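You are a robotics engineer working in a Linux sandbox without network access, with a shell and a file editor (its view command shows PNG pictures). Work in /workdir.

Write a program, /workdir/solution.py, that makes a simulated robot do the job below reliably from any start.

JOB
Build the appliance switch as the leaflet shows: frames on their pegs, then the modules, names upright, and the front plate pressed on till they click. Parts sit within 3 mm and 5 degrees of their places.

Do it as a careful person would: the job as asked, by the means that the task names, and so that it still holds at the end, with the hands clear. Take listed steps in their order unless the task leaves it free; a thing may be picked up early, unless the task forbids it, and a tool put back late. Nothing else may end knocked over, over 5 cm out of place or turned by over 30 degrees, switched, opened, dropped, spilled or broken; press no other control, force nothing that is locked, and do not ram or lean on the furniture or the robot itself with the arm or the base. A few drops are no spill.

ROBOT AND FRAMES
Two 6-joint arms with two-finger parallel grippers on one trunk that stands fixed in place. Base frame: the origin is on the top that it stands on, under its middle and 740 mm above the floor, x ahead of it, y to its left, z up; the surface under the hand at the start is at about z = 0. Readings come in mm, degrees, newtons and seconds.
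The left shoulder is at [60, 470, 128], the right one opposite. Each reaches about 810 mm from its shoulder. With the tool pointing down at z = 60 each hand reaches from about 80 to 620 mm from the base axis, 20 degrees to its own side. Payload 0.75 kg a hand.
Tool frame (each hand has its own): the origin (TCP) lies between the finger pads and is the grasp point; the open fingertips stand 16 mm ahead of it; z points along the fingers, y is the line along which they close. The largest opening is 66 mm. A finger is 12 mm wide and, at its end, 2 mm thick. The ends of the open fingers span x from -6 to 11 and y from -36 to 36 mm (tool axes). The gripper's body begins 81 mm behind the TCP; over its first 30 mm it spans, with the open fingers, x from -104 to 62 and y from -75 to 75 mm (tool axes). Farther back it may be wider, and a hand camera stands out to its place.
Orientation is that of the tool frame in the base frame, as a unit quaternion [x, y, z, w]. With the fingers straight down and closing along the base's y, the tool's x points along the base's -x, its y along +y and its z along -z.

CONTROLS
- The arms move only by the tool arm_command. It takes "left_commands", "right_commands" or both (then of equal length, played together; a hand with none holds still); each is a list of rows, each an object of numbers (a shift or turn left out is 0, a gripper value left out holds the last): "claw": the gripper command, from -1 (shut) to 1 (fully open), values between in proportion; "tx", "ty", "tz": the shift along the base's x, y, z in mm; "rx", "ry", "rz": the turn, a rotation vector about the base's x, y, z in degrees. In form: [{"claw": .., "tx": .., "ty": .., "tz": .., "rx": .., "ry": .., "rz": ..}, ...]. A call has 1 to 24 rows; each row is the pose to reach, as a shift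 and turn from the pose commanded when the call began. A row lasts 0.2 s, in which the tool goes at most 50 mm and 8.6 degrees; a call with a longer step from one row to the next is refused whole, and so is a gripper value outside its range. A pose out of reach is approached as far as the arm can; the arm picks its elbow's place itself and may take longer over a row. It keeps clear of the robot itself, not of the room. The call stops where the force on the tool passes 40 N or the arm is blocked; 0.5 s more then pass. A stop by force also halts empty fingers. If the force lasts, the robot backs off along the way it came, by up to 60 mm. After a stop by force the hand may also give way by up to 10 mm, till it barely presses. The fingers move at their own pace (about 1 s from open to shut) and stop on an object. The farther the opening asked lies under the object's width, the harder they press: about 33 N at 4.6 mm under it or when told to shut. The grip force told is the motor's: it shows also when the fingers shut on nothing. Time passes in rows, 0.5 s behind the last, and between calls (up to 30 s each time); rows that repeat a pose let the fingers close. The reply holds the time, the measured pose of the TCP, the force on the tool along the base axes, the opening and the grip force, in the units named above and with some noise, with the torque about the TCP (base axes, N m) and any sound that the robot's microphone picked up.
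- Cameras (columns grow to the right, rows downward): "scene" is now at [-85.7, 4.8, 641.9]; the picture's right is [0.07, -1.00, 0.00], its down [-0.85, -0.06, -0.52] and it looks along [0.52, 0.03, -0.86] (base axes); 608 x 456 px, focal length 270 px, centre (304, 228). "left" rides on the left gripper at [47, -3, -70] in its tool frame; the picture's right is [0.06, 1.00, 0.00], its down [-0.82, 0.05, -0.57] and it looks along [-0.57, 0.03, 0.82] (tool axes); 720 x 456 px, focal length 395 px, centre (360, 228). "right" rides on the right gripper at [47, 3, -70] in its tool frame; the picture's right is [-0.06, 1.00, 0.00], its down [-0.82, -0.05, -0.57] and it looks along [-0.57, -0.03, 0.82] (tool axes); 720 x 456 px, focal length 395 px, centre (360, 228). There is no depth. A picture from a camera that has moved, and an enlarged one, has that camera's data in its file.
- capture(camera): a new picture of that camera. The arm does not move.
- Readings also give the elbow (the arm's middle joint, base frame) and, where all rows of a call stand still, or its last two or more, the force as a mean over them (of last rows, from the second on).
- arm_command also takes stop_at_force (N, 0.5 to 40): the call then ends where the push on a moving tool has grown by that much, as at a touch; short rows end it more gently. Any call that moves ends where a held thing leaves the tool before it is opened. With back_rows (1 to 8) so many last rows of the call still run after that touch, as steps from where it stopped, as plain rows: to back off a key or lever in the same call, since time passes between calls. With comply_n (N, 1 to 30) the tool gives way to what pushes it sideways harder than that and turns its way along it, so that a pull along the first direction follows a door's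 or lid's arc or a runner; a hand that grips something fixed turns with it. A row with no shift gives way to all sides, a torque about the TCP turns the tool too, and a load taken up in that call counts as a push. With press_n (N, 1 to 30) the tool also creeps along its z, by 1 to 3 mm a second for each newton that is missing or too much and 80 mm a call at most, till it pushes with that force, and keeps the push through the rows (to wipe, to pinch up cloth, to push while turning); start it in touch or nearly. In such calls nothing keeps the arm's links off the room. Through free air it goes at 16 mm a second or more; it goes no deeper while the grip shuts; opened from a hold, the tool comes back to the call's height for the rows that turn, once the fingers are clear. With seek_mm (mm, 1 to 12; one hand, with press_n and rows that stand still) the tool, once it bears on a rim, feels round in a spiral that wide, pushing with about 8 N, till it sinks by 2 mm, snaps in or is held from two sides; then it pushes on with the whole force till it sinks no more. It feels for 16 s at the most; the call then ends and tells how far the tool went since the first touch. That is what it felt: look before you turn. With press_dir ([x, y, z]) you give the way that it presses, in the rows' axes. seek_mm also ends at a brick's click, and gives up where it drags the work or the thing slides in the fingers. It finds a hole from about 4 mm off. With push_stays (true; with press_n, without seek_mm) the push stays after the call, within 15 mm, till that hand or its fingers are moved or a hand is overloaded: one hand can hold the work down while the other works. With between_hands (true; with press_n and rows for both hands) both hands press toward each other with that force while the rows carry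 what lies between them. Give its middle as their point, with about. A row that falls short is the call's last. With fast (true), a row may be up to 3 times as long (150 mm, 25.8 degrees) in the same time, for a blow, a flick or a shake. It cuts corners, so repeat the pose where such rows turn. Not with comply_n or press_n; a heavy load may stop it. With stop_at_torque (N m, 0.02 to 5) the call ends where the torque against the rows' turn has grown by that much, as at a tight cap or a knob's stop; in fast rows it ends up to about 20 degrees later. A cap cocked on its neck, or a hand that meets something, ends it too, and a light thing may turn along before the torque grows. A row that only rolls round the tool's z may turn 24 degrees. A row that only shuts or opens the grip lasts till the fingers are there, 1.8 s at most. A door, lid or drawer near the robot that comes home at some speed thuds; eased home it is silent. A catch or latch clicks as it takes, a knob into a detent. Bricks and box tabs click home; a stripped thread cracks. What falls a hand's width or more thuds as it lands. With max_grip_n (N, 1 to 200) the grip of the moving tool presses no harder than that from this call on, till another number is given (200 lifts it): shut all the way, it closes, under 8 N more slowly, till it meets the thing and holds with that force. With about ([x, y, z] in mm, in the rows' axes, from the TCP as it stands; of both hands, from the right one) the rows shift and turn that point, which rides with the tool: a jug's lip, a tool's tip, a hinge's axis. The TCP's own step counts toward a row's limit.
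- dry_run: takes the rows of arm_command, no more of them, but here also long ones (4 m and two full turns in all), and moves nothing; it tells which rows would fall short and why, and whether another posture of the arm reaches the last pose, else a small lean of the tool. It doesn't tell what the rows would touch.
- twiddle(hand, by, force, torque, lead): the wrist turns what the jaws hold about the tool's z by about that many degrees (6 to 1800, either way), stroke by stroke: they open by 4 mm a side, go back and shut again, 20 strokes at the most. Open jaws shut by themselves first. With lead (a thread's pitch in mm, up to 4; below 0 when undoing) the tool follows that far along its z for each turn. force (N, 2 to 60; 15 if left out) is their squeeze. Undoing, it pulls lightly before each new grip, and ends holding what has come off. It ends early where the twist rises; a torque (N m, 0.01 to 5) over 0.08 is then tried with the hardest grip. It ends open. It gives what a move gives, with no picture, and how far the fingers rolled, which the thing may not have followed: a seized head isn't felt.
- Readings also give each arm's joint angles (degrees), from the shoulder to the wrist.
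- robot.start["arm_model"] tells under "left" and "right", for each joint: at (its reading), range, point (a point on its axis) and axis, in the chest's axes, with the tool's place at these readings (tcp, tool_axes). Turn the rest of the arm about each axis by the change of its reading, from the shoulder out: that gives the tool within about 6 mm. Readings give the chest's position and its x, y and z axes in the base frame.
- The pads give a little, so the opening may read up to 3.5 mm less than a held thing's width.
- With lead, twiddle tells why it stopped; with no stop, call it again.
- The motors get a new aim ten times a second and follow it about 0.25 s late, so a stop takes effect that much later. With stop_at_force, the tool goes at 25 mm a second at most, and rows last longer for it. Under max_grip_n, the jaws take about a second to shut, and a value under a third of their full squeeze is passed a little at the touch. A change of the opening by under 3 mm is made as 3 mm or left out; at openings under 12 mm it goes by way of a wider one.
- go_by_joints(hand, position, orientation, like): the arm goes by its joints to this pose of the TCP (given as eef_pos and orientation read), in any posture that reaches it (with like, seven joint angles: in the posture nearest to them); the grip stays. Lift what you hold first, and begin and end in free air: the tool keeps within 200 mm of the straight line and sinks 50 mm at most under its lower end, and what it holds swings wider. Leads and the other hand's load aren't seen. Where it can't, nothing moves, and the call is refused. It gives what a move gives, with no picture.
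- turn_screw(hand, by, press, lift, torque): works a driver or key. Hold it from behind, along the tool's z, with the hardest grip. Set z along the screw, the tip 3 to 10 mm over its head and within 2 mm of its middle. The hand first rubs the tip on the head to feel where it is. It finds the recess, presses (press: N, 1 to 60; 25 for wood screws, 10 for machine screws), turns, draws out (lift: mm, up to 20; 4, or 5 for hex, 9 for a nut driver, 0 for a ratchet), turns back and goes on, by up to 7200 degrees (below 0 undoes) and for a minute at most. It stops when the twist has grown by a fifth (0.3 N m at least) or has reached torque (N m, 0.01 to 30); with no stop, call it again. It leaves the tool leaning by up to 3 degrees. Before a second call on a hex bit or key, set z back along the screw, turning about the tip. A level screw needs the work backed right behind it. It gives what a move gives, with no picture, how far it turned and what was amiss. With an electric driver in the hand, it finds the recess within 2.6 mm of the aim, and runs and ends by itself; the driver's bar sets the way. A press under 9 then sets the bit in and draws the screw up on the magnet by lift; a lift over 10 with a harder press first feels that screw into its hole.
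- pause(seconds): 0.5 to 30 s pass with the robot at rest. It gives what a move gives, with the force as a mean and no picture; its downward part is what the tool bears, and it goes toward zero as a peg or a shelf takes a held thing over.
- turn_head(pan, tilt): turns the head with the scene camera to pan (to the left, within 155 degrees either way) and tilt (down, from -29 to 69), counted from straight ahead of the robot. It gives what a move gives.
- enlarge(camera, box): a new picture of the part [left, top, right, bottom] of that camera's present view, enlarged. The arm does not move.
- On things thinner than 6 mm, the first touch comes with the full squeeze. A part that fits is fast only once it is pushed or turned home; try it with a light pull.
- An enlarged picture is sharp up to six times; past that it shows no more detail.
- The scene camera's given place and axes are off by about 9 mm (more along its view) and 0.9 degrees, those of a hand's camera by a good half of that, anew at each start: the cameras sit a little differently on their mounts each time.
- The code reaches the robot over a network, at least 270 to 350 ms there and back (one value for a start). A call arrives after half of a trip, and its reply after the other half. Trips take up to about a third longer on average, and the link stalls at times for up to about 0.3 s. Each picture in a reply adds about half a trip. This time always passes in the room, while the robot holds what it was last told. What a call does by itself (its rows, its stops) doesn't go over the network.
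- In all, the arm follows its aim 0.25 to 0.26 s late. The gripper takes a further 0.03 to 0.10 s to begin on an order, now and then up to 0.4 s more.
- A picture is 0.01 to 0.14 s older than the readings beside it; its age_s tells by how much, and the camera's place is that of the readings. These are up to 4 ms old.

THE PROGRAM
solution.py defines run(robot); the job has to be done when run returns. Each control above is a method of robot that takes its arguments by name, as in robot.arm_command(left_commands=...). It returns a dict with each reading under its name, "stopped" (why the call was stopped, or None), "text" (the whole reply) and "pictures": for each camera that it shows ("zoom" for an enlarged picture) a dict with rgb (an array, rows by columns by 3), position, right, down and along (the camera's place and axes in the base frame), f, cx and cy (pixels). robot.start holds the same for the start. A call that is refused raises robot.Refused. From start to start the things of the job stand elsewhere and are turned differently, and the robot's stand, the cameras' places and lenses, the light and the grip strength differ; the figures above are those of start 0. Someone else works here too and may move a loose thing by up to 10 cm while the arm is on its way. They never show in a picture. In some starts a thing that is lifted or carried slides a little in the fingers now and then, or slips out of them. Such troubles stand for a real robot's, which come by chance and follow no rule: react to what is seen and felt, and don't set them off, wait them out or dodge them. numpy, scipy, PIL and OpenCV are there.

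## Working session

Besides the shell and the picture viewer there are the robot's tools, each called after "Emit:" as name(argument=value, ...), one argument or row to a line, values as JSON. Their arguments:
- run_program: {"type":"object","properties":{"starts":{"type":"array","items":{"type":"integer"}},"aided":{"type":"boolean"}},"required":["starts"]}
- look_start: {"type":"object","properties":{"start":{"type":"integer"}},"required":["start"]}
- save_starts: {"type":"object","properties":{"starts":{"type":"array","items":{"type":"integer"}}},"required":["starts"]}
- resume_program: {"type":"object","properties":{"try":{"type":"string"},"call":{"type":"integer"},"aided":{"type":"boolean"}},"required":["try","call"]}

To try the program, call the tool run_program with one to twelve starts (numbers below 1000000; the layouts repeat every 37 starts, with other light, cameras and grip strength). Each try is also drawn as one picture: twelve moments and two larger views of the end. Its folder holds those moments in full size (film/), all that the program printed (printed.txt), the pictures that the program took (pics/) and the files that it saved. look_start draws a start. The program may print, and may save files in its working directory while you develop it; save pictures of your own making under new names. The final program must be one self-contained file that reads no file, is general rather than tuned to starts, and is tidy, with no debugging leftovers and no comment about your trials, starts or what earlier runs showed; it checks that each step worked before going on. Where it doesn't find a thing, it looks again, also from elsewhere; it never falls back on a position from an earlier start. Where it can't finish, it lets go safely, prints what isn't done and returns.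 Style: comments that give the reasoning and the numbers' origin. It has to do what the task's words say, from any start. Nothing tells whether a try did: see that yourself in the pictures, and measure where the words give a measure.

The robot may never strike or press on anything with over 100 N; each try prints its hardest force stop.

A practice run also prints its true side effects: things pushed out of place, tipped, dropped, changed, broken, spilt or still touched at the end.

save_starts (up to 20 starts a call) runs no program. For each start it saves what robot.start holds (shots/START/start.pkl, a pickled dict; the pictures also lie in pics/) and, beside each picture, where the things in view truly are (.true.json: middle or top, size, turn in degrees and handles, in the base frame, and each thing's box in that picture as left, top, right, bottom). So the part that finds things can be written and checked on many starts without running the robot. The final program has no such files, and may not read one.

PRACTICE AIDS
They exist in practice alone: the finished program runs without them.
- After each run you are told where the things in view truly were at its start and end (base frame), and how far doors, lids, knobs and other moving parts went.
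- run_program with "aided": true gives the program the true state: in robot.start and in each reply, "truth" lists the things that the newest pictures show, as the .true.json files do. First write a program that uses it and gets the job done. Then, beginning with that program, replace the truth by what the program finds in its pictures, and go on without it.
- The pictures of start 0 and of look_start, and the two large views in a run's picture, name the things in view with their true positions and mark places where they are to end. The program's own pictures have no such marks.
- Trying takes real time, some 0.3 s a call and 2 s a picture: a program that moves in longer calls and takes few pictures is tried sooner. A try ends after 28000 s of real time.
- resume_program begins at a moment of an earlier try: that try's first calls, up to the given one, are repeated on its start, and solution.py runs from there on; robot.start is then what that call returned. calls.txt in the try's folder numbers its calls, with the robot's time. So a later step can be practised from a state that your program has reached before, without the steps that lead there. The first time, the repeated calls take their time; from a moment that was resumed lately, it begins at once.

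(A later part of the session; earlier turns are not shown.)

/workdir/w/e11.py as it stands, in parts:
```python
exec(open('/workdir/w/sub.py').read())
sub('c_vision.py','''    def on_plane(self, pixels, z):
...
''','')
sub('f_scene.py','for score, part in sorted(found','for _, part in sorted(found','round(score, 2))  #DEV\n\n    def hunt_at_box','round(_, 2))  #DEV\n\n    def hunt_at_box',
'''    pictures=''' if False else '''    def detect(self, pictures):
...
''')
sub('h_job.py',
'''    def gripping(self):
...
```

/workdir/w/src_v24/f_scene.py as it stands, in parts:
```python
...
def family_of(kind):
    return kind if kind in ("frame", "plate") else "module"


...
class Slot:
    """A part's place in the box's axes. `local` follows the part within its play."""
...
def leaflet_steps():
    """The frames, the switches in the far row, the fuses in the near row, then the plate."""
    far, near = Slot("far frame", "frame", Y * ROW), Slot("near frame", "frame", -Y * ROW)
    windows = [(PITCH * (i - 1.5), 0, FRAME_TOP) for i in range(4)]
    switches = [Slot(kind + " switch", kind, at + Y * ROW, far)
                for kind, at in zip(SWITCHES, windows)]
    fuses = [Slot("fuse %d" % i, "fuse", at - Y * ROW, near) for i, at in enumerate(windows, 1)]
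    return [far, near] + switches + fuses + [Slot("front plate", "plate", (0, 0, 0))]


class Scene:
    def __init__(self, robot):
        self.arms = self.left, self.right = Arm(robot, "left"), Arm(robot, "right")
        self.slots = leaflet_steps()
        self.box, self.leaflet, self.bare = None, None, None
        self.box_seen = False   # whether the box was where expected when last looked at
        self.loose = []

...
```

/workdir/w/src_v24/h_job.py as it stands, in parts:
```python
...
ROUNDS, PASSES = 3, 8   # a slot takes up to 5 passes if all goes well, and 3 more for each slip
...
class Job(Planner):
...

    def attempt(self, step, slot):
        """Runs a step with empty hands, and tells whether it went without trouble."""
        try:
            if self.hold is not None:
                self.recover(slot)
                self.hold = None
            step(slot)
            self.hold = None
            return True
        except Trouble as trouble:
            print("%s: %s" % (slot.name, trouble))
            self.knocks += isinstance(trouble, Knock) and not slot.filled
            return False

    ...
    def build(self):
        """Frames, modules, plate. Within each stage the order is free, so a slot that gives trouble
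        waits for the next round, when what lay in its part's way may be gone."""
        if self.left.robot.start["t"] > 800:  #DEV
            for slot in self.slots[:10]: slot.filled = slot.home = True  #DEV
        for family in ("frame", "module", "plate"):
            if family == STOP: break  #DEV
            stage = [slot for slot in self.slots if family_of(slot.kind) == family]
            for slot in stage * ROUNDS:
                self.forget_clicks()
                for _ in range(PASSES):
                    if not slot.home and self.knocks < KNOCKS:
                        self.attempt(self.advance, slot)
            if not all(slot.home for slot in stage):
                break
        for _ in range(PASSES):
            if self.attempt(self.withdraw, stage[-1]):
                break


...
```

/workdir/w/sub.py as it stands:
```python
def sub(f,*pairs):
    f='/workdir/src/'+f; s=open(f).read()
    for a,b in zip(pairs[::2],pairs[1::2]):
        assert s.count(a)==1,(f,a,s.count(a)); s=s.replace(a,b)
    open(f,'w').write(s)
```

```bash
cd /workdir; cat src/g_plan.py src/a_geom.py; sed -n 1,166p src/b_shapes.py
```

```text
# ---------------------------------------------------------------------------------------------
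# Choosing how to hold a part. The hand leans to reach far places and to keep off the leaflet. A
# part that lies on its side, or that no one hold gets to its slot, is first set down elsewhere.
# ---------------------------------------------------------------------------------------------

# The fingers' turn from the part's y; the point (x, z) on it that they aim at, and how far past
# that their tips go; its width there; the openings to come with and to leave with; the leans.
Grip = namedtuple("Grip", "turn x z past width wide loose leans")
STEEP, ROUND = range(-48, 49, 6), range(-180, 180, 6)
# These leave the fingertips just clear of what the part is fitted on. The first is the best.
FITTING = {"frame": [Grip(0, x, 1.8, 0, 52, 66, 56, STEEP) for x in (0, -24, 24)],
           "plate": [Grip(0, 0, z, 0, 24.8, 40, 28.5, STEEP) for z in (4, 9, 12.5)],
           "module": [Grip(0, 0, 4.5, 0, 34, 48, 42, STEEP)]}
# On the bench a module is held deeper, by its flange's ends; where those are hemmed in, by its
# sides, its head or its body.
SHIFTING = dict(FITTING, module=[Grip(0, 0, 1.5, 5, 45, 58, 55, ROUND),
                                 Grip(90, 0, 4, 6, 24.2, 40, 36, ROUND), FITTING["module"][0],
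                                 Grip(0, 0, -12, 1, 36, 46, 44, range(84, 277, 6))])
SHUT = Grip(0, 0, PLATE_TOP, 0, 0, 50, 0, range(-36, 37, 6))    # for pressing on the plate
BACK = pose((0, 0, -45))    # from here the hand's camera sees the whole of what it is about to take
HOPELESS = 60.0             # a cost from which a way of doing something is ruled out


class Hold:
    """One way to hold a part; `tool` is the tool's pose in the part's axes."""

    def __init__(self, arm, grip, flip, lean):
        self.arm, self.grip, self.flip, self.lean = arm, grip, flip, lean
        R = attitude(grip.turn + flip, lean)
        # Leaning lowers a corner of each fingertip, so in a shallow grip the tips go up by as much.
        rise = 0 if grip.past else 7 * abs(np.sin(np.radians(lean)))
        self.tool = pose((grip.x, 0, grip.z + rise) - R @ (TIP - Z * grip.past), R)

    def resembles(self, other):
        return ((self.arm, self.grip, self.flip) == (other.arm, other.grip, other.flip)
                and abs(self.lean - other.lean) < 12)

    def slant(self, T):
        """A price on leaning with the part at T; past 50 degrees the hand would meet the bench."""
        slant = np.degrees(acos(min(max(-T[2, :3] @ self.tool[:3, 2], -1), 1)))
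        return (slant / 28) ** 2 if slant < 50 else np.inf

    def strain(self, T):
        """The arm's strain with the part at T and on the way there, with the price on leaning."""
        if self.slant(T) == np.inf:
            return np.inf
        tool = T @ self.tool
        return max(self.arm.strain(tool), self.arm.strain(tool @ BACK) / 2) + self.slant(T)

    def cramp(self, T, things, support):
        """A price on a lack of room. The fingertips are meant to come close to `support`."""
        hand, rooms = hand_balls(self.grip.wide), []
        for tool in (T @ self.tool, T @ self.tool @ BACK):
            balls = self.arm.balls(tool, hand)
            as_read = self.arm.balls(chain(self.arm.side, self.arm.reading_for(tool))[0], hand)
            rooms += [clearance(balls, things), clearance(balls[balls[:, 3] > 1.5], support),
                      clearance(as_read, GUARD)]
        return (max(12 - min(rooms), 0) / 4) ** 2 + max(2 - min(rooms), 0) * 10


def all_holds(arms, grips):
    """(cost, hold) for every hold; the later a grip is listed, the more it costs."""
    return [(2 * min(i, 2), Hold(arm, grip, flip, lean)) for i, grip in enumerate(grips)
            for arm in arms for flip in (0, 180) for lean in grip.leans]


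def cheapest(options, extra, count=1):
    """The best of (cost, ...) options once a slow extra cost, never negative, is added."""
    best = []
    for option in sorted(options, key=rating):
        if option[0] >= (best[-1][0] if len(best) == count else HOPELESS):
            break
        best = sorted(best + [(option[0] + extra(*option[1:]),) + option[1:]], key=rating)[:count]
    return [option for option in best if option[0] < HOPELESS]


class Planner(Scene):
    def pick_cost(self, hold, part, things):
        again = sum(hold.resembles(other) for other in part.failed)
        return 4 * again ** 2 + hold.cramp(part.T, things, TABLE)

    def fitting_holds(self, slot, grips):
        """Holds for a part in a slot, as (cost, hold, the part's pose). Only a switch has a top
        and a bottom end; the other parts are the same after half a turn."""
        things, support = self.fixed(), moved(self.assembly(), self.box)
        goals = [self.box @ slot.nominal @ pose(R=rot(Z * turn))
                 for turn in ((0,) if slot.kind in SWITCHES else (0, 180))]
        options = [(cost + 2 * hold.strain(goal), hold, goal)
                   for cost, hold in all_holds(self.arms, grips) for goal in goals]
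        return cheapest(options, lambda hold, goal: hold.cramp(goal, things, support), 100)

    def plan_fitting(self, part, slot):
        """(cost, hold, goal) for taking a part straight to its slot, or None."""
        things = self.things(part)
        options = [(cost + hold.strain(part.T) + angle(goal[:3, 0], part.T[:3, 0]) / 90, hold, goal)
                   for cost, hold, goal in self.fitting_holds(slot, FITTING[part.family])]
        best = cheapest(options, lambda hold, goal: self.pick_cost(hold, part, things))
        return best[0] if best and (part.upright or part.family != "module") else None

    def plan_shifting(self, part, slot, hold=None):
        """(cost, hold, place) for standing a part where it can well be taken to its slot from.

        A module that can't be stood up from where it lies is first laid where it can.
        """
        things, holds = self.things(part), all_holds(self.arms, SHIFTING[part.family])
        picks = [(0, hold)] if hold else cheapest(
            [(cost + hold.strain(part.T), hold) for cost, hold in holds],
            lambda hold: self.pick_cost(hold, part, things), 60)
        fitting = [option[:2] for option in self.fitting_holds(slot, FITTING[part.family])
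                   if angle(option[2][:3, 0], self.box[:3, 0]) < 90]
        plans = self.places(part, np.eye(3), picks, fitting, things)
        if part.family == "module" and not (plans and plans[0][0] < 18):
            for rest in (RESTS[1][0], RESTS[1][0].T):
                raising = [(8 + cost + hold.slant(pose()), hold) for cost, hold in holds]
                plans += self.places(part, rest, picks, raising, things)
        return min(plans, key=rating)[:3] if plans else None

    def places(self, part, rest, firsts, seconds, things):
        """The best place, if any, to rest a part with one of the first holds, so that one of the
        second can take it from there."""
        def promise(option):
            return option[0] + option[1].slant(pose(R=rest))
        firsts, seconds = (sorted(holds, key=promise)[:8] for holds in (firsts, seconds))
        shape, radius = SHAPES[part.kind], 32 if part.family == "module" else 80
        free = (self.bare > radius) & (np.abs(GRID[..., 0] - 260) < 180)
        ways = [(norm(spot - part.T[:2, 3]) + norm(spot - self.box[:2, 3]) / 2, spot)
                for spot in GRID[::9, ::9][free[::9, ::9]]]
        options = []
        for yaw in range(0, 360, 30):
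            turned = resting(shape, rot(Z * yaw) @ rest, np.zeros(3))
            for way, spot in sorted(ways, key=rating)[:70]:
                place = shifted(turned, (*spot, 0))
                first, second = (min([(cost + hold.strain(place), hold) for cost, hold in holds],
                                     key=rating, default=(np.inf, None))
                                 for holds in (firsts, seconds))
                options.append((first[0] + second[0] + way / 300, first[1], place, second[1]))

        def cramp(first, place, second):
            room = clearance(load_balls(moved(shape, place)), things)
            return (max(25 - room, 0) / 3) ** 2 + sum(hold.cramp(place, things, TABLE)
                                                      for hold in (first, second))
        return cheapest(options, cramp)
"""Builds the appliance grid switch: two frames, four switches, four fuses and the front plate.

The arms are soft and their readings are some mm and degrees off, while a module has less than 1 mm
of play. So all fine positions come from the hand cameras: the shapes of the box, the part and the
fingers are fitted to one picture, and the hand is moved by the difference. A part counts as done
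once it is seen in its place or is heard to click. Whatever goes wrong leads to a new look round.
"""

import copy
import re
from collections import namedtuple
from itertools import islice
from math import acos, atan2, cos, hypot, sin

import cv2
import numpy as np
from scipy.optimize import least_squares
from scipy.spatial.transform import Rotation

# ---------------------------------------------------------------------------------------------
# Poses. A pose is a 4 x 4 matrix; lengths are in mm and angles in degrees.
# ---------------------------------------------------------------------------------------------

X, Y, Z = np.eye(3)


def unit(v):
    return v / (np.linalg.norm(v, axis=-1, keepdims=True) + 1e-12)


def rot(vector):
    return cv2.Rodrigues(np.radians(np.asarray(vector, float)))[0]


def rotvec(R):
    return Rotation.from_matrix(R).as_rotvec(degrees=True)


def pose(p=(0, 0, 0), R=None):
    T = np.eye(4)
    T[:3, 3] = p
    if R is not None:
        T[:3, :3] = R
    return T


def inv(T):
    return pose(-T[:3, :3].T @ T[:3, 3], T[:3, :3].T)


def apply(T, points):
    return np.asarray(points, float) @ T[:3, :3].T + T[:3, 3]


def nudge(T, step):
    """T shifted by step[:3] and turned about its origin by step[3:], both in the outer axes."""
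    return pose(T[:3, 3] + step[:3], rot(step[3:]) @ T[:3, :3])


def gap(A, B):
    """The step that nudges B onto A."""
    return np.r_[A[:3, 3] - B[:3, 3], rotvec(A[:3, :3] @ B[:3, :3].T)]


def shifted(T, shift):
    return pose(T[:3, 3] + shift, T[:3, :3])


def heading(v):
    return np.degrees(np.arctan2(v[1], v[0]))


def wrap(angle, period=360.0):
    return (angle + period / 2) % period - period / 2


def angle(a, b):
    return np.degrees(np.arccos(np.clip(unit(a) @ unit(b), -1, 1)))


def norm(v):
    return float(np.linalg.norm(v))


def rating(option):
    """Options are tuples that begin with their cost or their merit."""
    return option[0]


# ---------------------------------------------------------------------------------------------
# Shapes. Each thing is a list of convex solids, with sizes measured from close pictures. A thing's
# x runs along a row of windows (to the robot's right once built), y away from the robot, z up.
# ---------------------------------------------------------------------------------------------

def opponent(rgb):
    """Brightness and two colour differences; colour counts double, as shading leaves it alone."""
    mix = np.array([[.58, .58, .58], [1.41, -1.41, 0], [.82, .82, -1.63]], np.float32)
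    return np.asarray(rgb, np.float32) @ mix.T


# RGB of faces that look up and of those that look sideways, once a picture is scaled so that the
# bench has the colour BENCH; then the share by which shade or reflections change the brightness.
BENCH = np.array([106.0, 128.0, 109.0])
PAINT = {
    "bench": ((89, 108, 92), (89, 108, 92), 0),         # in the shade beside a thing
    "white": ((195, 195, 195), (150, 152, 152), 0.1),
    "hollow": ((135, 135, 135), (125, 125, 127), 0.25),
    "black": ((52, 52, 58), (36, 38, 40), 0),
    "red": ((165, 52, 50), (135, 35, 35), 0),
    "green": ((66, 135, 72), (48, 112, 52), 0),
    "blue": ((51, 87, 156), (36, 66, 135), 0),
    "brown": ((144, 110, 76), (115, 85, 58), 0),
    "orange": ((195, 114, 45), (165, 95, 32), 0),
    "steel": ((150, 153, 159), (72, 82, 81), 0.45),
    "brass": ((160, 136, 72), (66, 64, 30), 0.5),
    "peg": ((140, 112, 45), (125, 100, 42), 0.3),
    "wood": ((142, 110, 64), (105, 82, 48), 0),
    "card": ((185, 188, 172), (185, 188, 172), 0.1),
    "finger": ((38, 38, 38), (38, 38, 38), 0),
}
PAINTS = list(PAINT)
TONES = opponent([paint[:2] for paint in PAINT.values()])
SHEEN = np.array([paint[2] for paint in PAINT.values()])


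class Solid:
    """A convex solid through a stack of rings that each have the same number of corners."""

    def __init__(self, rings, paint, smooth=False):
        rings = np.array(rings, float)
        k, n = rings.shape[:2]
        self.corners = v = rings.reshape(-1, 3)
        self.paint, self.smooth = PAINTS.index(paint), smooth
        self.centre = v.mean(0)
        self.radius = np.linalg.norm(v - self.centre, axis=1).max()
        faces = [list(range(n)), list(range((k - 1) * n, k * n))]
        faces += [[r * n + i, r * n + (i + 1) % n, (r + 1) * n + (i + 1) % n, (r + 1) * n + i]
                  for r in range(k - 1) for i in range(n)]
        normals = np.array([unit(np.cross(v[f[2]] - v[f[0]], v[f[-1]] - v[f[1]])) for f in faces])
        middles = np.array([v[f].mean(0) for f in faces])
        self.normals = normals * np.sign(((middles - self.centre) * normals).sum(1))[:, None]
        self.offsets = (self.normals * middles).sum(1)
        beside = {}
        for j, face in enumerate(faces):
            for ends in zip(face, face[1:] + face[:1]):
                beside.setdefault(tuple(sorted(ends)), []).append(j)
        self.edges, self.edge_faces = np.array(list(beside)), np.array(list(beside.values()))


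def block(x, y, hx, hy, z0, z1, paint, top=0.0, foot=0.0):
    """A cuboid round (x, y) with half sizes hx, hy, chamfered at its top and foot."""
    levels = [(z0, foot), (z0 + foot, 0)] if foot else [(z0, 0)]
    levels += [(z1 - top, 0), (z1, top)] if top else [(z1, 0)]
    signs = ((-1, -1), (1, -1), (1, 1), (-1, 1))
    return Solid([[(x + a * (hx - c), y + b * (hy - c), z) for a, b in signs] for z, c in levels],
                 paint)


def stud(x, y, r, z0, z1, paint, top=0.0):
    levels = [(z0, 0), (z1 - top, 0), (z1, top)] if top else [(z0, 0), (z1, 0)]
    turn = np.arange(12) * np.pi / 6
    return Solid([[(x + (r - c) * np.cos(a), y + (r - c) * np.sin(a), z) for a in turn]
                  for z, c in levels], paint, smooth=True)


BOTH = (-1, 1)
ROW, PITCH = 30.0, 25.0     # the rows lie at y = +-ROW, a row's windows PITCH apart
BOX_TOP = 46.0              # the box's rim above the bench; the box's origin is in this plane
PEG, FRAME_TOP, PLATE_TOP = 7.8, 8.0, 15.0
BODY, FLANGE, HEAD = 22.0, 3.0, 13.0    # a module below and above its flange's underside

BOX = ([block(0, 0, 100, 95, -BOX_TOP, -34.4, "wood"),
        block(0, 0, 52.1, 68.1, -34.4, -31, "hollow")]
       + [block(a * 62.5, 0, 10.4, 68.1, -34.4, 0, "white") for a in BOTH]
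       + [block(0, a * 70.5, 72.9, 2.4, -34.4, 0, "white") for a in BOTH]
       + [stud(a * 58, b * ROW, 2.85, 0, PEG, "peg", 1.4) for a in BOTH for b in BOTH])

FRAME = ([block(0, a * 22.25, 66, 3.75, 0, FRAME_TOP, "steel") for a in BOTH]
         + [block(a * 57.05, 0, 8.95, 18.5, 0, FRAME_TOP, "steel") for a in BOTH]
         + [block(i * PITCH, 0, 1.9, 18.5, 0, FRAME_TOP, "steel") for i in (-1, 0, 1)]
         + [stud(a * 58, 0, 3.65, FRAME_TOP, FRAME_TOP + .02, "black") for a in BOTH])

PLATE = ([block(0, a * 60.3, 73, 12.7, 12, PLATE_TOP, "brass") for a in BOTH]
         + [block(a * 61.67, 0, 11.33, 47.6, 12, PLATE_TOP, "brass") for a in BOTH]
         + [block(0, 0, 50.34, 12.4, 12, PLATE_TOP, "brass")]
         + [block(a * 72, 0, 1, 73, 0, 12, "brass") for a in BOTH]
         + [block(0, a * 72, 71, 1, 0, 12, "brass") for a in BOTH])

BLANK = [block(0, 0, 10.1, 18, -BODY, 0, "black", foot=2),
         block(0, 0, 12.1, 22.5, 0, FLANGE, "white"),
         block(0, 0, 12.1, 17, FLANGE, HEAD, "white", top=1.5)]

# The leaflet's far row from left to right; a name is upright when the orange lamp is at +y.
SWITCHES = ("red", "black", "blue", "green")
SHAPES = {name: BLANK + [block(0, -4, 7.9, 9.4, HEAD, 17, name, top=.6),
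                         block(0, 11, 5, 2, HEAD, 13.8, "orange")] for name in SWITCHES}
SHAPES.update(fuse=BLANK + [block(0, 0, 6, 12.5, HEAD, 14.3, "brown"),
                            stud(0, 0, 2.25, 14.3, 14.8, "white")],
              module=BLANK, box=BOX, frame=FRAME, plate=PLATE)

# The leaflet is a 420 x 300 mm card that leans back by 62 degrees from its foot; with the prop
# behind it, it is 195 mm deep.
LEAFLET = [Solid([[(x, -4, 0), (x, 200, 0), (x, 150, 268), (x, 137, 268)]
                  for x in (-215, 215)], "white")]


def fingers(opening):
    """The fingers in the tool's axes; fitted to their outline in the hand cameras."""
    def ring(side, z):
        back = (16 - z) / 36
        near, far = opening / 2 + 3.44 * back, opening / 2 + 2.07 + 14.87 * back
        front, rear = 8.87 + 7.44 * back, -0.93 - 12.84 * back
        return [(rear, side * near, z), (front, side * near, z),
                (front, side * far, z), (rear, side * far, z)]
    return [Solid([ring(side, -48), ring(side, 16)], "finger") for side in BOTH]


def moved(shape, T):
    """A copy of a shape as it lies at pose T."""
    out = []
    for solid in shape:
        twin = copy.copy(solid)
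        twin.corners, twin.centre = apply(T, solid.corners), apply(T, solid.centre)
        twin.normals = solid.normals @ T[:3, :3].T
        twin.offsets = solid.offsets + twin.normals @ T[:3, 3]
        out.append(twin)
    return out


def cast(solids, eye, rays):
    """For each ray: how far along it the first solid lies, that solid's paint and its normal."""
    depth, paint = np.full(len(rays), 1e5), np.zeros(len(rays), int)
    normal = np.tile(Z, (len(rays), 1))
    ways = unit(rays)
    for solid in solids:
        to = solid.centre - eye
        near = np.flatnonzero(to @ to - (ways @ to) ** 2 < solid.radius ** 2)
        if not len(near):
            continue
        slope = rays[near] @ solid.normals.T + 1e-9
        t = (solid.offsets - solid.normals @ eye) / slope
        entries = np.where(slope < 0, t, -np.inf)
        enter, leave = entries.max(1), np.where(slope > 0, t, np.inf).min(1)
        hit = (enter < leave) & (enter > 0) & (enter < depth[near])
        i = near[hit]
        depth[i], paint[i] = enter[hit], solid.paint
        normal[i] = solid.normals[entries[hit].argmax(1)]
    return depth, paint, normal


def tone(paint, normal):
    up = np.clip((normal[:, 2:] - 0.2) / 0.5, 0, 1)
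    return up * TONES[paint, 0] + (1 - up) * TONES[paint, 1]
```

```bash
cd /workdir; ls -d */ | head -30; ls runs 2>/dev/null | tail -5; grep -r "no hold was found" --include=printed.txt . | sed 's/:.*: /: /' | sort | uniq -c | tail -20; cat w/sub.py; cat w/ends.py
```

```text
pics/
runs/
shots/
src/
start0/
w/
042_start130
042_start131
042_start132
042_start133
042_start134
     10 ./runs/014_start1/printed.txt: no hold was found for the module
      1 ./runs/021_start68/printed.txt: no hold was found for the module
      1 ./runs/024_start63/printed.txt: no hold was found for the frame
      9 ./runs/025_start61/printed.txt: no hold was found for the plate
      1 ./runs/028_start53/printed.txt: no hold was found for the plate
def sub(f,*pairs):
    f='/workdir/src/'+f; s=open(f).read()
    for a,b in zip(pairs[::2],pairs[1::2]):
        assert s.count(a)==1,(f,a,s.count(a)); s=s.replace(a,b)
    open(f,'w').write(s)
import sys,glob,cv2,numpy as np
run=sys.argv[1]
ds=sorted(glob.glob('/workdir/runs/%s_start*'%run),key=lambda d:int(d.split('start')[1]))
ims=[]
for d in ds:
    f=sorted(glob.glob(d+'/pics/*.png'),key=lambda p:int(p.split('/')[-1].split('_')[0]))[-1]
    im=cv2.imread(f); im=im[0:400,130:590]
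    cv2.putText(im,d.split('start')[1],(5,25),0,0.9,(0,255,255),2); ims.append(im)
while len(ims)%4: ims.append(np.zeros_like(ims[0]))
cv2.imwrite('/workdir/w/a.png',np.vstack([np.hstack(ims[i:i+4]) for i in range(0,len(ims),4)]))
```

```bash
cd /workdir; python3 - <<'EOF'
exec(open('/workdir/w/sub.py').read())
sub('f_scene.py',
'''    """The frames, the switches in the far row, the fuses in the near row, then the plate."""
''','''    """The slots step by step: frames, switches in the far row, fuses in the near row, plate."""
''',
'''    return [far, near] + switches + fuses + [Slot("front plate", "plate", (0, 0, 0))]
''','''    return [far, near], switches, fuses, [Slot("front plate", "plate", (0, 0, 0))]
''',
'''        self.slots = leaflet_steps()
''','''        self.steps = leaflet_steps()
        self.slots = [slot for step in self.steps for slot in step]
''')
sub('h_job.py',
'''        """Frames, modules, plate. Within each stage the order is free, so a slot that gives trouble
        waits for the next round, when what lay in its part's way may be gone."""
''','''        """Takes the leaflet's steps in their order. Within a step the order is free, so a slot that
        gives trouble waits for the next round, when what lay in its part's way may be gone."""
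''',
'''        for family in ("frame", "module", "plate"):
            if family == STOP: break  #DEV
            stage = [slot for slot in self.slots if family_of(slot.kind) == family]
            for slot in stage * ROUNDS:
''','''        for step in self.steps:
            if step[0].kind == STOP: break  #DEV
            for slot in step * ROUNDS:
''',
'''            if not all(slot.home for slot in stage):
''','''            if not all(slot.home for slot in step):
''',
'''            if self.attempt(self.withdraw, stage[-1]):
''','''            if self.attempt(self.withdraw, step[-1]):
''',
'''    def attempt(self, step, slot):
        """Runs a step with empty hands, and tells whether it went without trouble."""
''','''    def attempt(self, action, slot):
        """Runs an action with empty hands, and tells whether it went without trouble."""
''',
'''            step(slot)
''','''            action(slot)
''')
EOF
python3 w/final.py; python3 w/lint.py; awk 'length>100' solution.py; diff w/final_v24.py solution.py; ls -t w/*.png | head -5; cat runs/042_start134/printed.txt
```

```text
once: ['_slot', 'run', '__len__']
undefined: set()
unused in propose {'score'}
unused in withdraw {'_slot'}
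attrs never read: set()
1161c1161
<     """The frames, the switches in the far row, the fuses in the near row, then the plate."""
---
>     """The slots step by step: frames, switches in the far row, fuses in the near row, plate."""
1167c1167
<     return [far, near] + switches + fuses + [Slot("front plate", "plate", (0, 0, 0))]
---
>     return [far, near], switches, fuses, [Slot("front plate", "plate", (0, 0, 0))]
1173c1173,1174
<         self.slots = leaflet_steps()
---
>         self.steps = leaflet_steps()
>         self.slots = [slot for step in self.steps for slot in step]
1885,1886c1886,1887
<     def attempt(self, step, slot):
<         """Runs a step with empty hands, and tells whether it went without trouble."""
---
>     def attempt(self, action, slot):
>         """Runs an action with empty hands, and tells whether it went without trouble."""
1891c1892
<             step(slot)
---
>             action(slot)
1904,1908c1905,1908
<         """Frames, modules, plate. Within each stage the order is free, so a slot that gives trouble
<         waits for the next round, when what lay in its part's way may be gone."""
<         for family in ("frame", "module", "plate"):
<             stage = [slot for slot in self.slots if family_of(slot.kind) == family]
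<             for slot in stage * ROUNDS:
---
>         """Takes the leaflet's steps in their order. Within a step the order is free, so a slot that
>         gives trouble waits for the next round, when what lay in its part's way may be gone."""
>         for step in self.steps:
>             for slot in step * ROUNDS:
1913c1913
<             if not all(slot.home for slot in stage):
---
>             if not all(slot.home for slot in step):
1916c1916
<             if self.attempt(self.withdraw, stage[-1]):
---
>             if self.attempt(self.withdraw, step[-1]):
w/a.png
w/b.png
w/m3.png
w/m2.png
w/m1.png
green switch: the right arm stopped in row 3 (right hand): the held thing left the tool; the commanded pose is now the measured one
The switch is built.
```

```bash
cd /workdir; grep -n "def propose" -A40 solution.py; cp solution.py w/final_v25.py; rm -rf w/src_v25; cp -r src w/src_v25
```

```text
573:def propose(pictures, kind, yaws, known, count=1):
574-    """The likeliest places (score, pose on the bench) for a kind; known solids are masked out."""
575-    masks = [mask(picture, known) for picture in pictures]
576-    scores = np.ones((len(yaws),) + GRID.shape[:2])
577-    for paint, height, outer, inner, shift in PLANS[kind]:
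578-        like, seen = birds_eye(pictures, masks, paint, height)
579-        half = int((norm(outer) + abs(shift)) / CELL) + 1
580-        offsets = np.stack(np.mgrid[-half:half + 1, -half:half + 1], -1) * CELL
581-        for score, yaw in zip(scores, yaws):
582-            local = np.abs(offsets @ rot(Z * yaw)[:2, :2] - (0, shift))
583-            ring = 1.0 * ((local < outer).all(-1) & ~(local < inner).all(-1))
584-            ring /= ring.sum()
585-            right, shown = (cv2.filter2D(layer, -1, ring, borderType=cv2.BORDER_CONSTANT)
586-                            for layer in (like, seen))
587-            # What no picture shows counts as 0.3: it speaks neither for a place nor much against.
588-            score *= np.maximum(right + 0.3 * (1 - shown), 0) ** (1 / len(PLANS[kind]))
589-    best, places = scores.max(0), []
590-    for _ in range(count):
591-        i = np.unravel_index(best.argmax(), best.shape)
592-        places.append((best[i], pose((*GRID[i], 0), rot(Z * yaws[scores[:, i[0], i[1]].argmax()]))))
593-        best[np.linalg.norm(GRID - GRID[i], axis=-1) < 32] = 0
594-    return places
595-
596-
597-def resting(shape, R, place, floor=0.0):
598-    """The pose of a shape that is turned by R and lies with its middle over a place."""
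599-    corners = np.vstack([solid.corners for solid in shape]) @ R.T
600-    middle = (corners.min(0) + corners.max(0)) / 2
601-    return pose((*(place[:2] - middle[:2]), floor - corners[:, 2].min()), R)
602-
603-
604-def skyline(solids, points, side=1):
605-    """The height of the solids' top (side 1) or underside (side -1) over points of the bench."""
606-    eye = Z * side * 1e5
607-    return eye[2] * (1 - cast(solids, eye, points - eye)[0])
608-
609-
610-def settled(shape, place, support, steepest):
611-    """How a frame or plate lies that fell on solids at a place: as low as it gets by tilting up to
612-    some slope, since friction may well hold it before it has tipped all the way."""
613-    plan = np.mgrid[-72:73:6, -72:73:6, 0:1].reshape(3, -1).T
```

Emit:
run_program(
  starts=[134,135,136,137,138,139,140,141,142,143,144,145],
)

```text
start 134: the program ran to its end; ended at 1722 s after 858 calls; force stops 0; side effects: none; picture: runs/043_start134/film.png
truly, at the start (base frame, mm): grid frame middle [194.0, 186.0, 8.0], turned -96.0 degrees; grid frame middle [370.0, 197.0, 12.0], turned -87.0 degrees; red switch module middle [434.0, -375.0, 12.0], turned -32.0 degrees; fuse module middle [179.0, -200.0, 18.0], turned -87.0 degrees; black switch module middle [403.0, -227.0, 12.0], turned 103.0 degrees; fuse module middle [254.0, -250.0, 18.0], turned -94.0 degrees; blue switch module middle [361.0, -396.0, 20.0], turned -116.0 degrees; fuse module middle [152.0, -311.0, 12.0], turned 34.0 degrees; green switch module middle [358.0, -295.0, 20.0], turned -83.0 degrees; fuse module middle [290.0, -351.0, 12.0], turned 3.0 degrees; brass front plate middle [284.0, 394.0, 8.0], turned -91.0 degrees; grid switch leaflet middle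 [594.0, -63.0, 133.0], turned -96.0 degrees; insulating tape middle [640.0, -560.0, 10.0], turned -90.0 degrees
truly, at the end (base frame, mm): grid frame middle [320.0, -60.0, 50.0], turned -90.0 degrees; red switch module middle [320.0, -23.0, 52.0], turned -90.0 degrees; fuse module middle [259.0, -22.0, 51.0], turned -90.0 degrees; black switch module middle [321.0, -47.0, 52.0], turned -90.0 degrees; fuse module middle [260.0, -47.0, 51.0], turned -90.0 degrees; blue switch module middle [320.0, -72.0, 52.0], turned -90.0 degrees; fuse module middle [260.0, -97.0, 51.0], turned 90.0 degrees; green switch module middle [321.0, -97.0, 52.0], turned -90.0 degrees; fuse module middle [259.0, -72.0, 51.0], turned -90.0 degrees; brass front plate middle [290.0, -60.0, 54.0], turned -90.0 degrees; valve actuator middle [265.0, 825.0, 26.0], turned -90.0 degrees
far frame: the left arm stopped in row 5 (left hand): the held thing left the tool; the commanded pose is now the measured one
red switch: the right arm stopped in row 6 (right hand): the held thing left the tool; the commanded pose is now the measured one
front plate: the left arm stopped in row 4 (left hand): the held thing left the tool; the commanded pose is now the measured one
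The switch is built.

start 135: the program ran to its end; ended at 1443 s after 726 calls; force stops 1, the hardest at 40 N; side effects: none; picture: runs/043_start135/film.png
truly, at the start (base frame, mm): grid frame middle [160.0, 281.0, 4.0], turned -77.0 degrees; grid frame middle [244.0, 231.0, 12.0], turned -89.0 degrees; red switch module middle [426.0, -230.0, 20.0], turned -97.0 degrees; fuse module middle [217.0, -106.0, 18.0], turned -72.0 degrees; black switch module middle [343.0, -121.0, 12.0], turned 65.0 degrees; fuse module middle [242.0, -157.0, 18.0], turned -93.0 degrees; blue switch module middle [373.0, -324.0, 12.0], turned -49.0 degrees; fuse module middle [184.0, -225.0, 18.0], turned -78.0 degrees; green switch module middle [443.0, -127.0, 20.0], turned -62.0 degrees; fuse module middle [215.0, -311.0, 18.0], turned -125.0 degrees; brass front plate middle [263.0, 478.0, 8.0], turned -65.0 degrees; grid switch leaflet middle [546.0, 138.0, 133.0], turned -98.0 degrees
truly, at the end (base frame, mm): red switch module middle [320.0, 77.0, 52.0], turned -90.0 degrees; fuse module middle [259.0, 77.0, 51.0], turned -90.0 degrees; black switch module middle [320.0, 52.0, 52.0], turned -90.0 degrees; fuse module middle [260.0, 52.0, 51.0], turned -90.0 degrees; blue switch module middle [320.0, 27.0, 52.0], turned -90.0 degrees; fuse module middle [260.0, 27.0, 51.0], turned -90.0 degrees; green switch module middle [321.0, 2.0, 52.0], turned -90.0 degrees; fuse module middle [260.0, 2.0, 51.0], turned -90.0 degrees; brass front plate middle [290.0, 40.0, 54.0], turned -90.0 degrees; grid switch leaflet middle [546.0, 138.0, 133.0], turned -98.0 degrees
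near frame: the left arm stopped in row 7 (left hand): the force on the tool passed its limit at 40 N (the readings are from after the stop); the commanded pose is now the measured one
near frame: the frame is no longer where it was
red switch: a module's face is not made out
The switch is built.

start 136: the program ran to its end; ended at 1119 s after 575 calls; force stops 0; side effects: none; picture: runs/043_start136/film.png
truly, at the start (base frame, mm): grid frame middle [134.0, 241.0, 4.0], turned -100.0 degrees; grid frame middle [261.0, 270.0, 11.0], turned -97.0 degrees; red switch module middle [327.0, -287.0, 12.0], turned 112.0 degrees; fuse module middle [234.0, -180.0, 18.0], turned -92.0 degrees; black switch module middle [350.0, -171.0, 20.0], turned -75.0 degrees; fuse module middle [122.0, -148.0, 18.0], turned -109.0 degrees; blue switch module middle [209.0, -401.0, 20.0], turned -78.0 degrees; fuse module middle [200.0, -246.0, 18.0], turned -96.0 degrees; green switch module middle [281.0, -225.0, 20.0], turned -104.0 degrees; fuse module middle [212.0, -312.0, 12.0], turned -133.0 degrees; brass front plate middle [329.0, 471.0, 8.0], turned 138.0 degrees; grid switch leaflet middle [542.0, -85.0, 133.0], turned -79.0 degrees; insulating tape middle [590.0, -510.0, 10.0], turned -90.0 degrees
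truly, at the end (base frame, mm): red switch module middle [271.0, 27.0, 52.0], turned -90.0 degrees; fuse module middle [209.0, 27.0, 51.0], turned -90.0 degrees; black switch module middle [270.0, 2.0, 52.0], turned -90.0 degrees; fuse module middle [209.0, 2.0, 51.0], turned -90.0 degrees; blue switch module middle [270.0, -23.0, 52.0], turned -90.0 degrees; fuse module middle [209.0, -23.0, 51.0], turned -90.0 degrees; green switch module middle [270.0, -48.0, 52.0], turned -90.0 degrees; fuse module middle [210.0, -48.0, 51.0], turned 90.0 degrees; brass front plate middle [240.0, -10.0, 54.0], turned 90.0 degrees; insulating tape middle [590.0, -510.0, 10.0], turned -90.0 degrees
red switch: the module is no longer where it was
The switch is built.

start 137: the program ran to its end; ended at 1205 s after 624 calls; force stops 0; side effects: none; picture: runs/043_start137/film.png
truly, at the start (base frame, mm): grid frame middle [145.0, 99.0, 4.0], turned -86.0 degrees; grid frame middle [293.0, 149.0, 12.0], turned -87.0 degrees; red switch module middle [377.0, -352.0, 20.0], turned -77.0 degrees; fuse module middle [235.0, -196.0, 12.0], turned 87.0 degrees; black switch module middle [344.0, -202.0, 20.0], turned -84.0 degrees; fuse module middle [153.0, -225.0, 18.0], turned -91.0 degrees; blue switch module middle [337.0, -413.0, 12.0], turned -101.0 degrees; fuse module middle [298.0, -278.0, 18.0], turned -61.0 degrees; green switch module middle [379.0, -281.0, 20.0], turned -104.0 degrees; fuse module middle [206.0, -348.0, 18.0], turned -115.0 degrees; brass front plate middle [333.0, 387.0, 8.0], turned -128.0 degrees; grid switch leaflet middle [560.0, -95.0, 133.0], turned -103.0 degrees
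truly, at the end (base frame, mm): red switch module middle [319.0, -23.0, 52.0], turned -90.0 degrees; fuse module middle [259.0, -98.0, 51.0], turned -90.0 degrees; black switch module middle [319.0, -48.0, 52.0], turned -90.0 degrees; fuse module middle [259.0, -22.0, 51.0], turned -90.0 degrees; blue switch module middle [319.0, -73.0, 52.0], turned -90.0 degrees; fuse module middle [259.0, -48.0, 51.0], turned -90.0 degrees; green switch module middle [319.0, -97.0, 52.0], turned -90.0 degrees; fuse module middle [259.0, -72.0, 51.0], turned -90.0 degrees; brass front plate middle [290.0, -60.0, 54.0], turned -90.0 degrees; valve actuator middle [265.0, 825.0, 26.0], turned -90.0 degrees
fuse 4: the module is no longer where it was
The switch is built.

start 138: the program ran to its end; ended at 1271 s after 651 calls; force stops 0; side effects: none; picture: runs/043_start138/film.png
truly, at the start (base frame, mm): grid frame middle [150.0, 96.0, 4.0], turned -109.0 degrees; grid frame middle [314.0, 147.0, 12.0], turned -90.0 degrees; red switch module middle [337.0, -354.0, 20.0], turned -75.0 degrees; fuse module middle [188.0, -233.0, 18.0], turned -100.0 degrees; black switch module middle [339.0, -219.0, 20.0], turned -123.0 degrees; fuse module middle [255.0, -246.0, 12.0], turned 105.0 degrees; blue switch module middle [448.0, -393.0, 12.0], turned -85.0 degrees; fuse module middle [164.0, -346.0, 18.0], turned -108.0 degrees; green switch module middle [373.0, -275.0, 20.0], turned -87.0 degrees; fuse module middle [240.0, -361.0, 12.0], turned -11.0 degrees; brass front plate middle [253.0, 348.0, 8.0], turned 62.0 degrees; grid switch leaflet middle [543.0, -111.0, 133.0], turned -87.0 degrees
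truly, at the end (base frame, mm): red switch module middle [321.0, -23.0, 52.0], turned -90.0 degrees; fuse module middle [261.0, -23.0, 51.0], turned -90.0 degrees; black switch module middle [321.0, -48.0, 52.0], turned -90.0 degrees; fuse module middle [261.0, -48.0, 51.0], turned -90.0 degrees; blue switch module middle [321.0, -73.0, 52.0], turned -90.0 degrees; fuse module middle [261.0, -98.0, 51.0], turned -90.0 degrees; green switch module middle [321.0, -98.0, 52.0], turned -90.0 degrees; fuse module middle [260.0, -73.0, 51.0], turned 90.0 degrees; brass front plate middle [290.0, -60.0, 54.0], turned 90.0 degrees; valve actuator middle [265.0, 825.0, 26.0], turned -90.0 degrees
near frame: the frame is no longer where it was
The switch is built.

start 139: the program ran to its end; ended at 1029 s after 541 calls; force stops 0; side effects: none; picture: runs/043_start139/film.png
truly, at the start (base frame, mm): grid frame middle [95.0, 198.0, 4.0], turned -88.0 degrees; grid frame middle [194.0, 268.0, 11.0], turned -81.0 degrees; red switch module middle [367.0, -301.0, 20.0], turned -79.0 degrees; fuse module middle [115.0, -148.0, 18.0], turned -94.0 degrees; black switch module middle [314.0, -165.0, 20.0], turned -84.0 degrees; fuse module middle [215.0, -240.0, 12.0], turned -72.0 degrees; blue switch module middle [407.0, -376.0, 20.0], turned -85.0 degrees; fuse module middle [286.0, -305.0, 18.0], turned -97.0 degrees; green switch module middle [300.0, -232.0, 12.0], turned 71.0 degrees; fuse module middle [197.0, -311.0, 18.0], turned -94.0 degrees; brass front plate middle [345.0, 428.0, 8.0], turned -79.0 degrees; grid switch leaflet middle [504.0, -22.0, 133.0], turned -87.0 degrees
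truly, at the end (base frame, mm): red switch module middle [269.0, 28.0, 52.0], turned -90.0 degrees; fuse module middle [211.0, 28.0, 51.0], turned -90.0 degrees; black switch module middle [270.0, 3.0, 52.0], turned -90.0 degrees; fuse module middle [211.0, 2.0, 51.0], turned 90.0 degrees; blue switch module middle [269.0, -23.0, 52.0], turned -90.0 degrees; fuse module middle [211.0, -23.0, 50.0], turned -90.0 degrees; green switch module middle [269.0, -47.0, 52.0], turned -90.0 degrees; fuse module middle [210.0, -48.0, 51.0], turned -90.0 degrees; brass front plate middle [240.0, -10.0, 54.0], turned -90.0 degrees; insulating tape middle [590.0, -510.0, 10.0], turned -90.0 degrees
The switch is built.

start 140: the program ran to its end; ended at 1099 s after 552 calls; force stops 0; side effects: none; picture: runs/043_start140/film.png
truly, at the start (base frame, mm): grid frame middle [151.0, 262.0, 4.0], turned -91.0 degrees; grid frame middle [345.0, 265.0, 12.0], turned -90.0 degrees; red switch module middle [332.0, -230.0, 20.0], turned -79.0 degrees; fuse module middle [251.0, -101.0, 18.0], turned -75.0 degrees; black switch module middle [348.0, -110.0, 12.0], turned 21.0 degrees; fuse module middle [175.0, -99.0, 18.0], turned -100.0 degrees; blue switch module middle [449.0, -317.0, 20.0], turned -76.0 degrees; fuse module middle [227.0, -199.0, 18.0], turned -68.0 degrees; green switch module middle [354.0, -179.0, 20.0], turned -88.0 degrees; fuse module middle [298.0, -341.0, 18.0], turned -118.0 degrees; brass front plate middle [301.0, 455.0, 8.0], turned 118.0 degrees; grid switch leaflet middle [518.0, -41.0, 133.0], turned -93.0 degrees
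truly, at the end (base frame, mm): red switch module middle [319.0, 77.0, 52.0], turned -90.0 degrees; fuse module middle [259.0, 27.0, 51.0], turned -90.0 degrees; black switch module middle [319.0, 52.0, 52.0], turned -90.0 degrees; fuse module middle [260.0, 2.0, 50.0], turned -90.0 degrees; blue switch module middle [319.0, 27.0, 52.0], turned -90.0 degrees; fuse module middle [260.0, 77.0, 51.0], turned -90.0 degrees; green switch module middle [319.0, 2.0, 52.0], turned -90.0 degrees; fuse module middle [259.0, 52.0, 51.0], turned -90.0 degrees; brass front plate middle [290.0, 40.0, 54.0], turned 90.0 degrees
near frame: the left arm stopped in row 12 (left hand): the held thing left the tool; the commanded pose is now the measured one
near frame: the near frame does not sit right
The switch is built.

start 141: the program ran to its end; ended at 1133 s after 579 calls; force stops 0; side effects: none; picture: runs/043_start141/film.png
truly, at the start (base frame, mm): grid frame middle [259.0, 197.0, 12.0], turned -88.0 degrees; grid frame middle [362.0, 131.0, 12.0], turned -98.0 degrees; red switch module middle [435.0, -325.0, 20.0], turned -109.0 degrees; fuse module middle [249.0, -222.0, 18.0], turned -63.0 degrees; black switch module middle [366.0, -199.0, 12.0], turned 63.0 degrees; fuse module middle [180.0, -301.0, 18.0], turned -88.0 degrees; blue switch module middle [393.0, -411.0, 20.0], turned -52.0 degrees; fuse module middle [267.0, -336.0, 18.0], turned -67.0 degrees; green switch module middle [350.0, -290.0, 12.0], turned -152.0 degrees; fuse module middle [261.0, -452.0, 18.0], turned -89.0 degrees; brass front plate middle [281.0, 400.0, 8.0], turned -3.0 degrees; grid switch leaflet middle [558.0, -7.0, 133.0], turned -82.0 degrees
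truly, at the end (base frame, mm): red switch module middle [321.0, -23.0, 52.0], turned -90.0 degrees; fuse module middle [260.0, -23.0, 51.0], turned -90.0 degrees; black switch module middle [320.0, -48.0, 52.0], turned -91.0 degrees; fuse module middle [260.0, -48.0, 50.0], turned -90.0 degrees; blue switch module middle [319.0, -73.0, 52.0], turned -91.0 degrees; fuse module middle [259.0, -73.0, 51.0], turned -90.0 degrees; green switch module middle [319.0, -98.0, 52.0], turned -91.0 degrees; fuse module middle [259.0, -98.0, 51.0], turned -91.0 degrees; brass front plate middle [290.0, -60.0, 54.0], turned -90.0 degrees; valve actuator middle [265.0, 825.0, 26.0], turned -90.0 degrees
red switch: the red is no longer where it was
The switch is built.

start 142: the program ran to its end; ended at 1084 s after 579 calls; force stops 0; side effects: none; picture: runs/043_start142/film.png
truly, at the start (base frame, mm): grid frame middle [173.0, 180.0, 4.0], turned -118.0 degrees; grid frame middle [382.0, 168.0, 10.0], turned -88.0 degrees; red switch module middle [473.0, -259.0, 12.0], turned 19.0 degrees; fuse module middle [199.0, -208.0, 18.0], turned -110.0 degrees; black switch module middle [436.0, -193.0, 20.0], turned -60.0 degrees; fuse module middle [176.0, -262.0, 18.0], turned -108.0 degrees; blue switch module middle [382.0, -361.0, 20.0], turned -92.0 degrees; fuse module middle [252.0, -346.0, 12.0], turned 109.0 degrees; green switch module middle [395.0, -303.0, 20.0], turned -99.0 degrees; fuse module middle [255.0, -277.0, 18.0], turned -78.0 degrees; brass front plate middle [302.0, 401.0, 8.0], turned 172.0 degrees; grid switch leaflet middle [600.0, 9.0, 133.0], turned -97.0 degrees
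truly, at the end (base frame, mm): red switch module middle [320.0, -23.0, 52.0], turned -90.0 degrees; fuse module middle [259.0, -23.0, 51.0], turned -90.0 degrees; black switch module middle [319.0, -48.0, 52.0], turned -90.0 degrees; fuse module middle [259.0, -73.0, 51.0], turned -90.0 degrees; blue switch module middle [319.0, -73.0, 52.0], turned -90.0 degrees; fuse module middle [259.0, -98.0, 51.0], turned -90.0 degrees; green switch module middle [320.0, -98.0, 52.0], turned -90.0 degrees; fuse module middle [259.0, -48.0, 51.0], turned -90.0 degrees; brass front plate middle [290.0, -60.0, 54.0], turned 90.0 degrees; valve actuator middle [265.0, 825.0, 26.0], turned -90.0 degrees
The switch is built.

start 143: the program ran to its end; ended at 1403 s after 722 calls; force stops 0; side effects: none; picture: runs/043_start143/film.png
truly, at the start (base frame, mm): grid frame middle [128.0, 260.0, 4.0], turned -101.0 degrees; grid frame middle [301.0, 332.0, 12.0], turned -92.0 degrees; red switch module middle [445.0, -161.0, 20.0], turned -62.0 degrees; fuse module middle [228.0, -68.0, 12.0], turned -87.0 degrees; black switch module middle [384.0, -89.0, 20.0], turned -87.0 degrees; fuse module middle [190.0, -131.0, 12.0], turned 81.0 degrees; blue switch module middle [419.0, -277.0, 20.0], turned -96.0 degrees; fuse module middle [137.0, -63.0, 18.0], turned -80.0 degrees; green switch module middle [360.0, -171.0, 20.0], turned -116.0 degrees; fuse module middle [129.0, -263.0, 18.0], turned -82.0 degrees; brass front plate middle [415.0, 535.0, 8.0], turned 147.0 degrees; grid switch leaflet middle [518.0, 184.0, 133.0], turned -86.0 degrees
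truly, at the end (base frame, mm): red switch module middle [319.0, 127.0, 52.0], turned -90.0 degrees; fuse module middle [260.0, 77.0, 50.0], turned -90.0 degrees; black switch module middle [320.0, 102.0, 52.0], turned -90.0 degrees; fuse module middle [259.0, 53.0, 51.0], turned 90.0 degrees; blue switch module middle [319.0, 77.0, 52.0], turned -90.0 degrees; fuse module middle [260.0, 127.0, 51.0], turned -90.0 degrees; green switch module middle [319.0, 52.0, 52.0], turned -90.0 degrees; fuse module middle [259.0, 102.0, 51.0], turned -90.0 degrees; brass front plate middle [290.0, 90.0, 54.0], turned 90.0 degrees; grid switch leaflet middle [518.0, 184.0, 133.0], turned -86.0 degrees
far frame: the frame is no longer where it was
front plate: the left arm stopped in row 5 (left hand): the held thing left the tool; the commanded pose is now the measured one
The switch is built.

start 144: the program ran to its end; ended at 979 s after 520 calls; force stops 0; side effects: none; picture: runs/043_start144/film.png
truly, at the start (base frame, mm): grid frame middle [149.0, 286.0, 9.0], turned -75.0 degrees; grid frame middle [295.0, 265.0, 12.0], turned -90.0 degrees; red switch module middle [295.0, -233.0, 20.0], turned -80.0 degrees; fuse module middle [113.0, -128.0, 12.0], turned 9.0 degrees; black switch module middle [336.0, -126.0, 12.0], turned -106.0 degrees; fuse module middle [217.0, -188.0, 18.0], turned -101.0 degrees; blue switch module middle [291.0, -289.0, 20.0], turned -90.0 degrees; fuse module middle [166.0, -247.0, 18.0], turned -125.0 degrees; green switch module middle [327.0, -181.0, 20.0], turned -83.0 degrees; fuse module middle [188.0, -311.0, 18.0], turned -106.0 degrees; brass front plate middle [310.0, 426.0, 8.0], turned -91.0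 degrees; grid switch leaflet middle [519.0, -74.0, 133.0], turned -91.0 degrees; insulating tape middle [590.0, -460.0, 10.0], turned -90.0 degrees
truly, at the end (base frame, mm): red switch module middle [270.0, 77.0, 52.0], turned -90.0 degrees; fuse module middle [211.0, 2.0, 51.0], turned 90.0 degrees; black switch module middle [269.0, 52.0, 52.0], turned -90.0 degrees; fuse module middle [210.0, 77.0, 50.0], turned -90.0 degrees; blue switch module middle [270.0, 27.0, 52.0], turned -90.0 degrees; fuse module middle [211.0, 52.0, 51.0], turned -90.0 degrees; green switch module middle [270.0, 2.0, 52.0], turned -90.0 degrees; fuse module middle [210.0, 27.0, 51.0], turned -90.0 degrees; brass front plate middle [240.0, 40.0, 54.0], turned -90.0 degrees; insulating tape middle [590.0, -460.0, 10.0], turned -90.0 degrees
The switch is built.

start 145: the program ran to its end; ended at 757 s after 398 calls; force stops 0; side effects: gs fuse0 is still touched; picture: runs/043_start145/film.png
truly, at the start (base frame, mm): grid frame middle [164.0, 248.0, 11.0], turned -87.0 degrees; grid frame middle [325.0, 233.0, 9.0], turned -88.0 degrees; red switch module middle [318.0, -253.0, 20.0], turned -68.0 degrees; fuse module middle [129.0, -104.0, 18.0], turned -67.0 degrees; black switch module middle [326.0, -119.0, 12.0], turned -3.0 degrees; fuse module middle [218.0, -119.0, 12.0], turned 84.0 degrees; blue switch module middle [367.0, -333.0, 20.0], turned -113.0 degrees; fuse module middle [273.0, -194.0, 18.0], turned -85.0 degrees; green switch module middle [346.0, -181.0, 20.0], turned -78.0 degrees; fuse module middle [96.0, -180.0, 12.0], turned 11.0 degrees; brass front plate middle [409.0, 497.0, 8.0], turned 168.0 degrees; grid switch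 leaflet middle [519.0, -43.0, 133.0], turned -97.0 degrees
truly, at the end (base frame, mm): grid frame middle [210.0, 40.0, 50.0], turned -90.0 degrees; grid frame middle [270.0, 40.0, 50.0], turned -90.0 degrees; fuse module middle [129.0, -109.0, 58.0], turned -67.0 degrees; fuse module middle [218.0, -119.0, 12.0], turned 84.0 degrees; fuse module middle [273.0, -194.0, 18.0], turned -85.0 degrees; fuse module middle [96.0, -180.0, 12.0], turned 11.0 degrees; brass front plate middle [409.0, 497.0, 8.0], turned 168.0 degrees; grid switch leaflet middle [519.0, -43.0, 133.0], turned -97.0 degrees; insulating tape middle [590.0, -460.0, 10.0], turned -90.0 degrees
m
fuse 3: there is no clear way for the left arm
fuse 3: there is no clear way for the left arm
fuse 3: there is no clear way for the left arm
fuse 3: there is no clear way for the left arm
fuse 4: there is no clear way for the left arm
fuse 4: there is no clear way for the left arm
fuse 4: there is no clear way for the left arm
fuse 4: there is no clear way for the left arm
fuse 4: there is no clear way for the left arm
fuse 4: there is no clear way for the left arm
fuse 4: there is no clear way for the left arm
fuse 4: there is no clear way for the left arm
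fuse 1: there is no clear way for the left arm
fuse 1: there is no clear way for the left arm
fuse 1: there is no clear way for the left arm
fuse 1: there is no clear way for the left arm
fuse 1: there is no clear way for the left arm
fuse 1: there is no clear way for the left arm
fuse 1: there is no clear way for the left arm
fuse 1: there is no clear way for the left arm
fuse 2: there is no clear way for the left arm
fuse 2: there is no clear way for the left arm
fuse 2: there is no clear way for the left arm
fuse 2: there is no clear way for the left arm
fuse 2: there is no clear way for the left arm
fuse 2: there is no clear way for the left arm
fuse 2: there is no clear way for the left arm
fuse 2: there is no clear way for the left arm
fuse 3: there is no clear way for the left arm
fuse 3: there is no clear way for the left arm
fuse 3: there is no clear way for the left arm
fuse 3: there is no clear way for the left arm
fuse 3: there is no clear way for the left arm
fuse 3: there is no clear way for the left arm
fuse 3: there is no clear way for the left arm
fuse 3: there is no clear way for the left arm
fuse 4: there is no clear way for the left arm
fuse 4: there is no clear way for the left arm
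fuse 4: there is no clear way for the left arm
fuse 4: there is no clear way for the left arm
fuse 4: there is no clear way for the left arm
fuse 4: there is no clear way for the left arm
fuse 4: there is no clear way for the left arm
fuse 4: there is no clear way for the left arm
fuse 4: there is no clear way for the left arm
fuse 4: there is no clear way for the left arm
fuse 4: there is no clear way for the left arm
fuse 4: there is no clear way for the left arm
fuse 4: there is no clear way for the left arm
fuse 4: there is no clear way for the left arm
fuse 4: there is no clear way for the left arm
fuse 4: there is no clear way for the left arm
Not done: fuse 1, fuse 2, fuse 3, fuse 4, front plate
```

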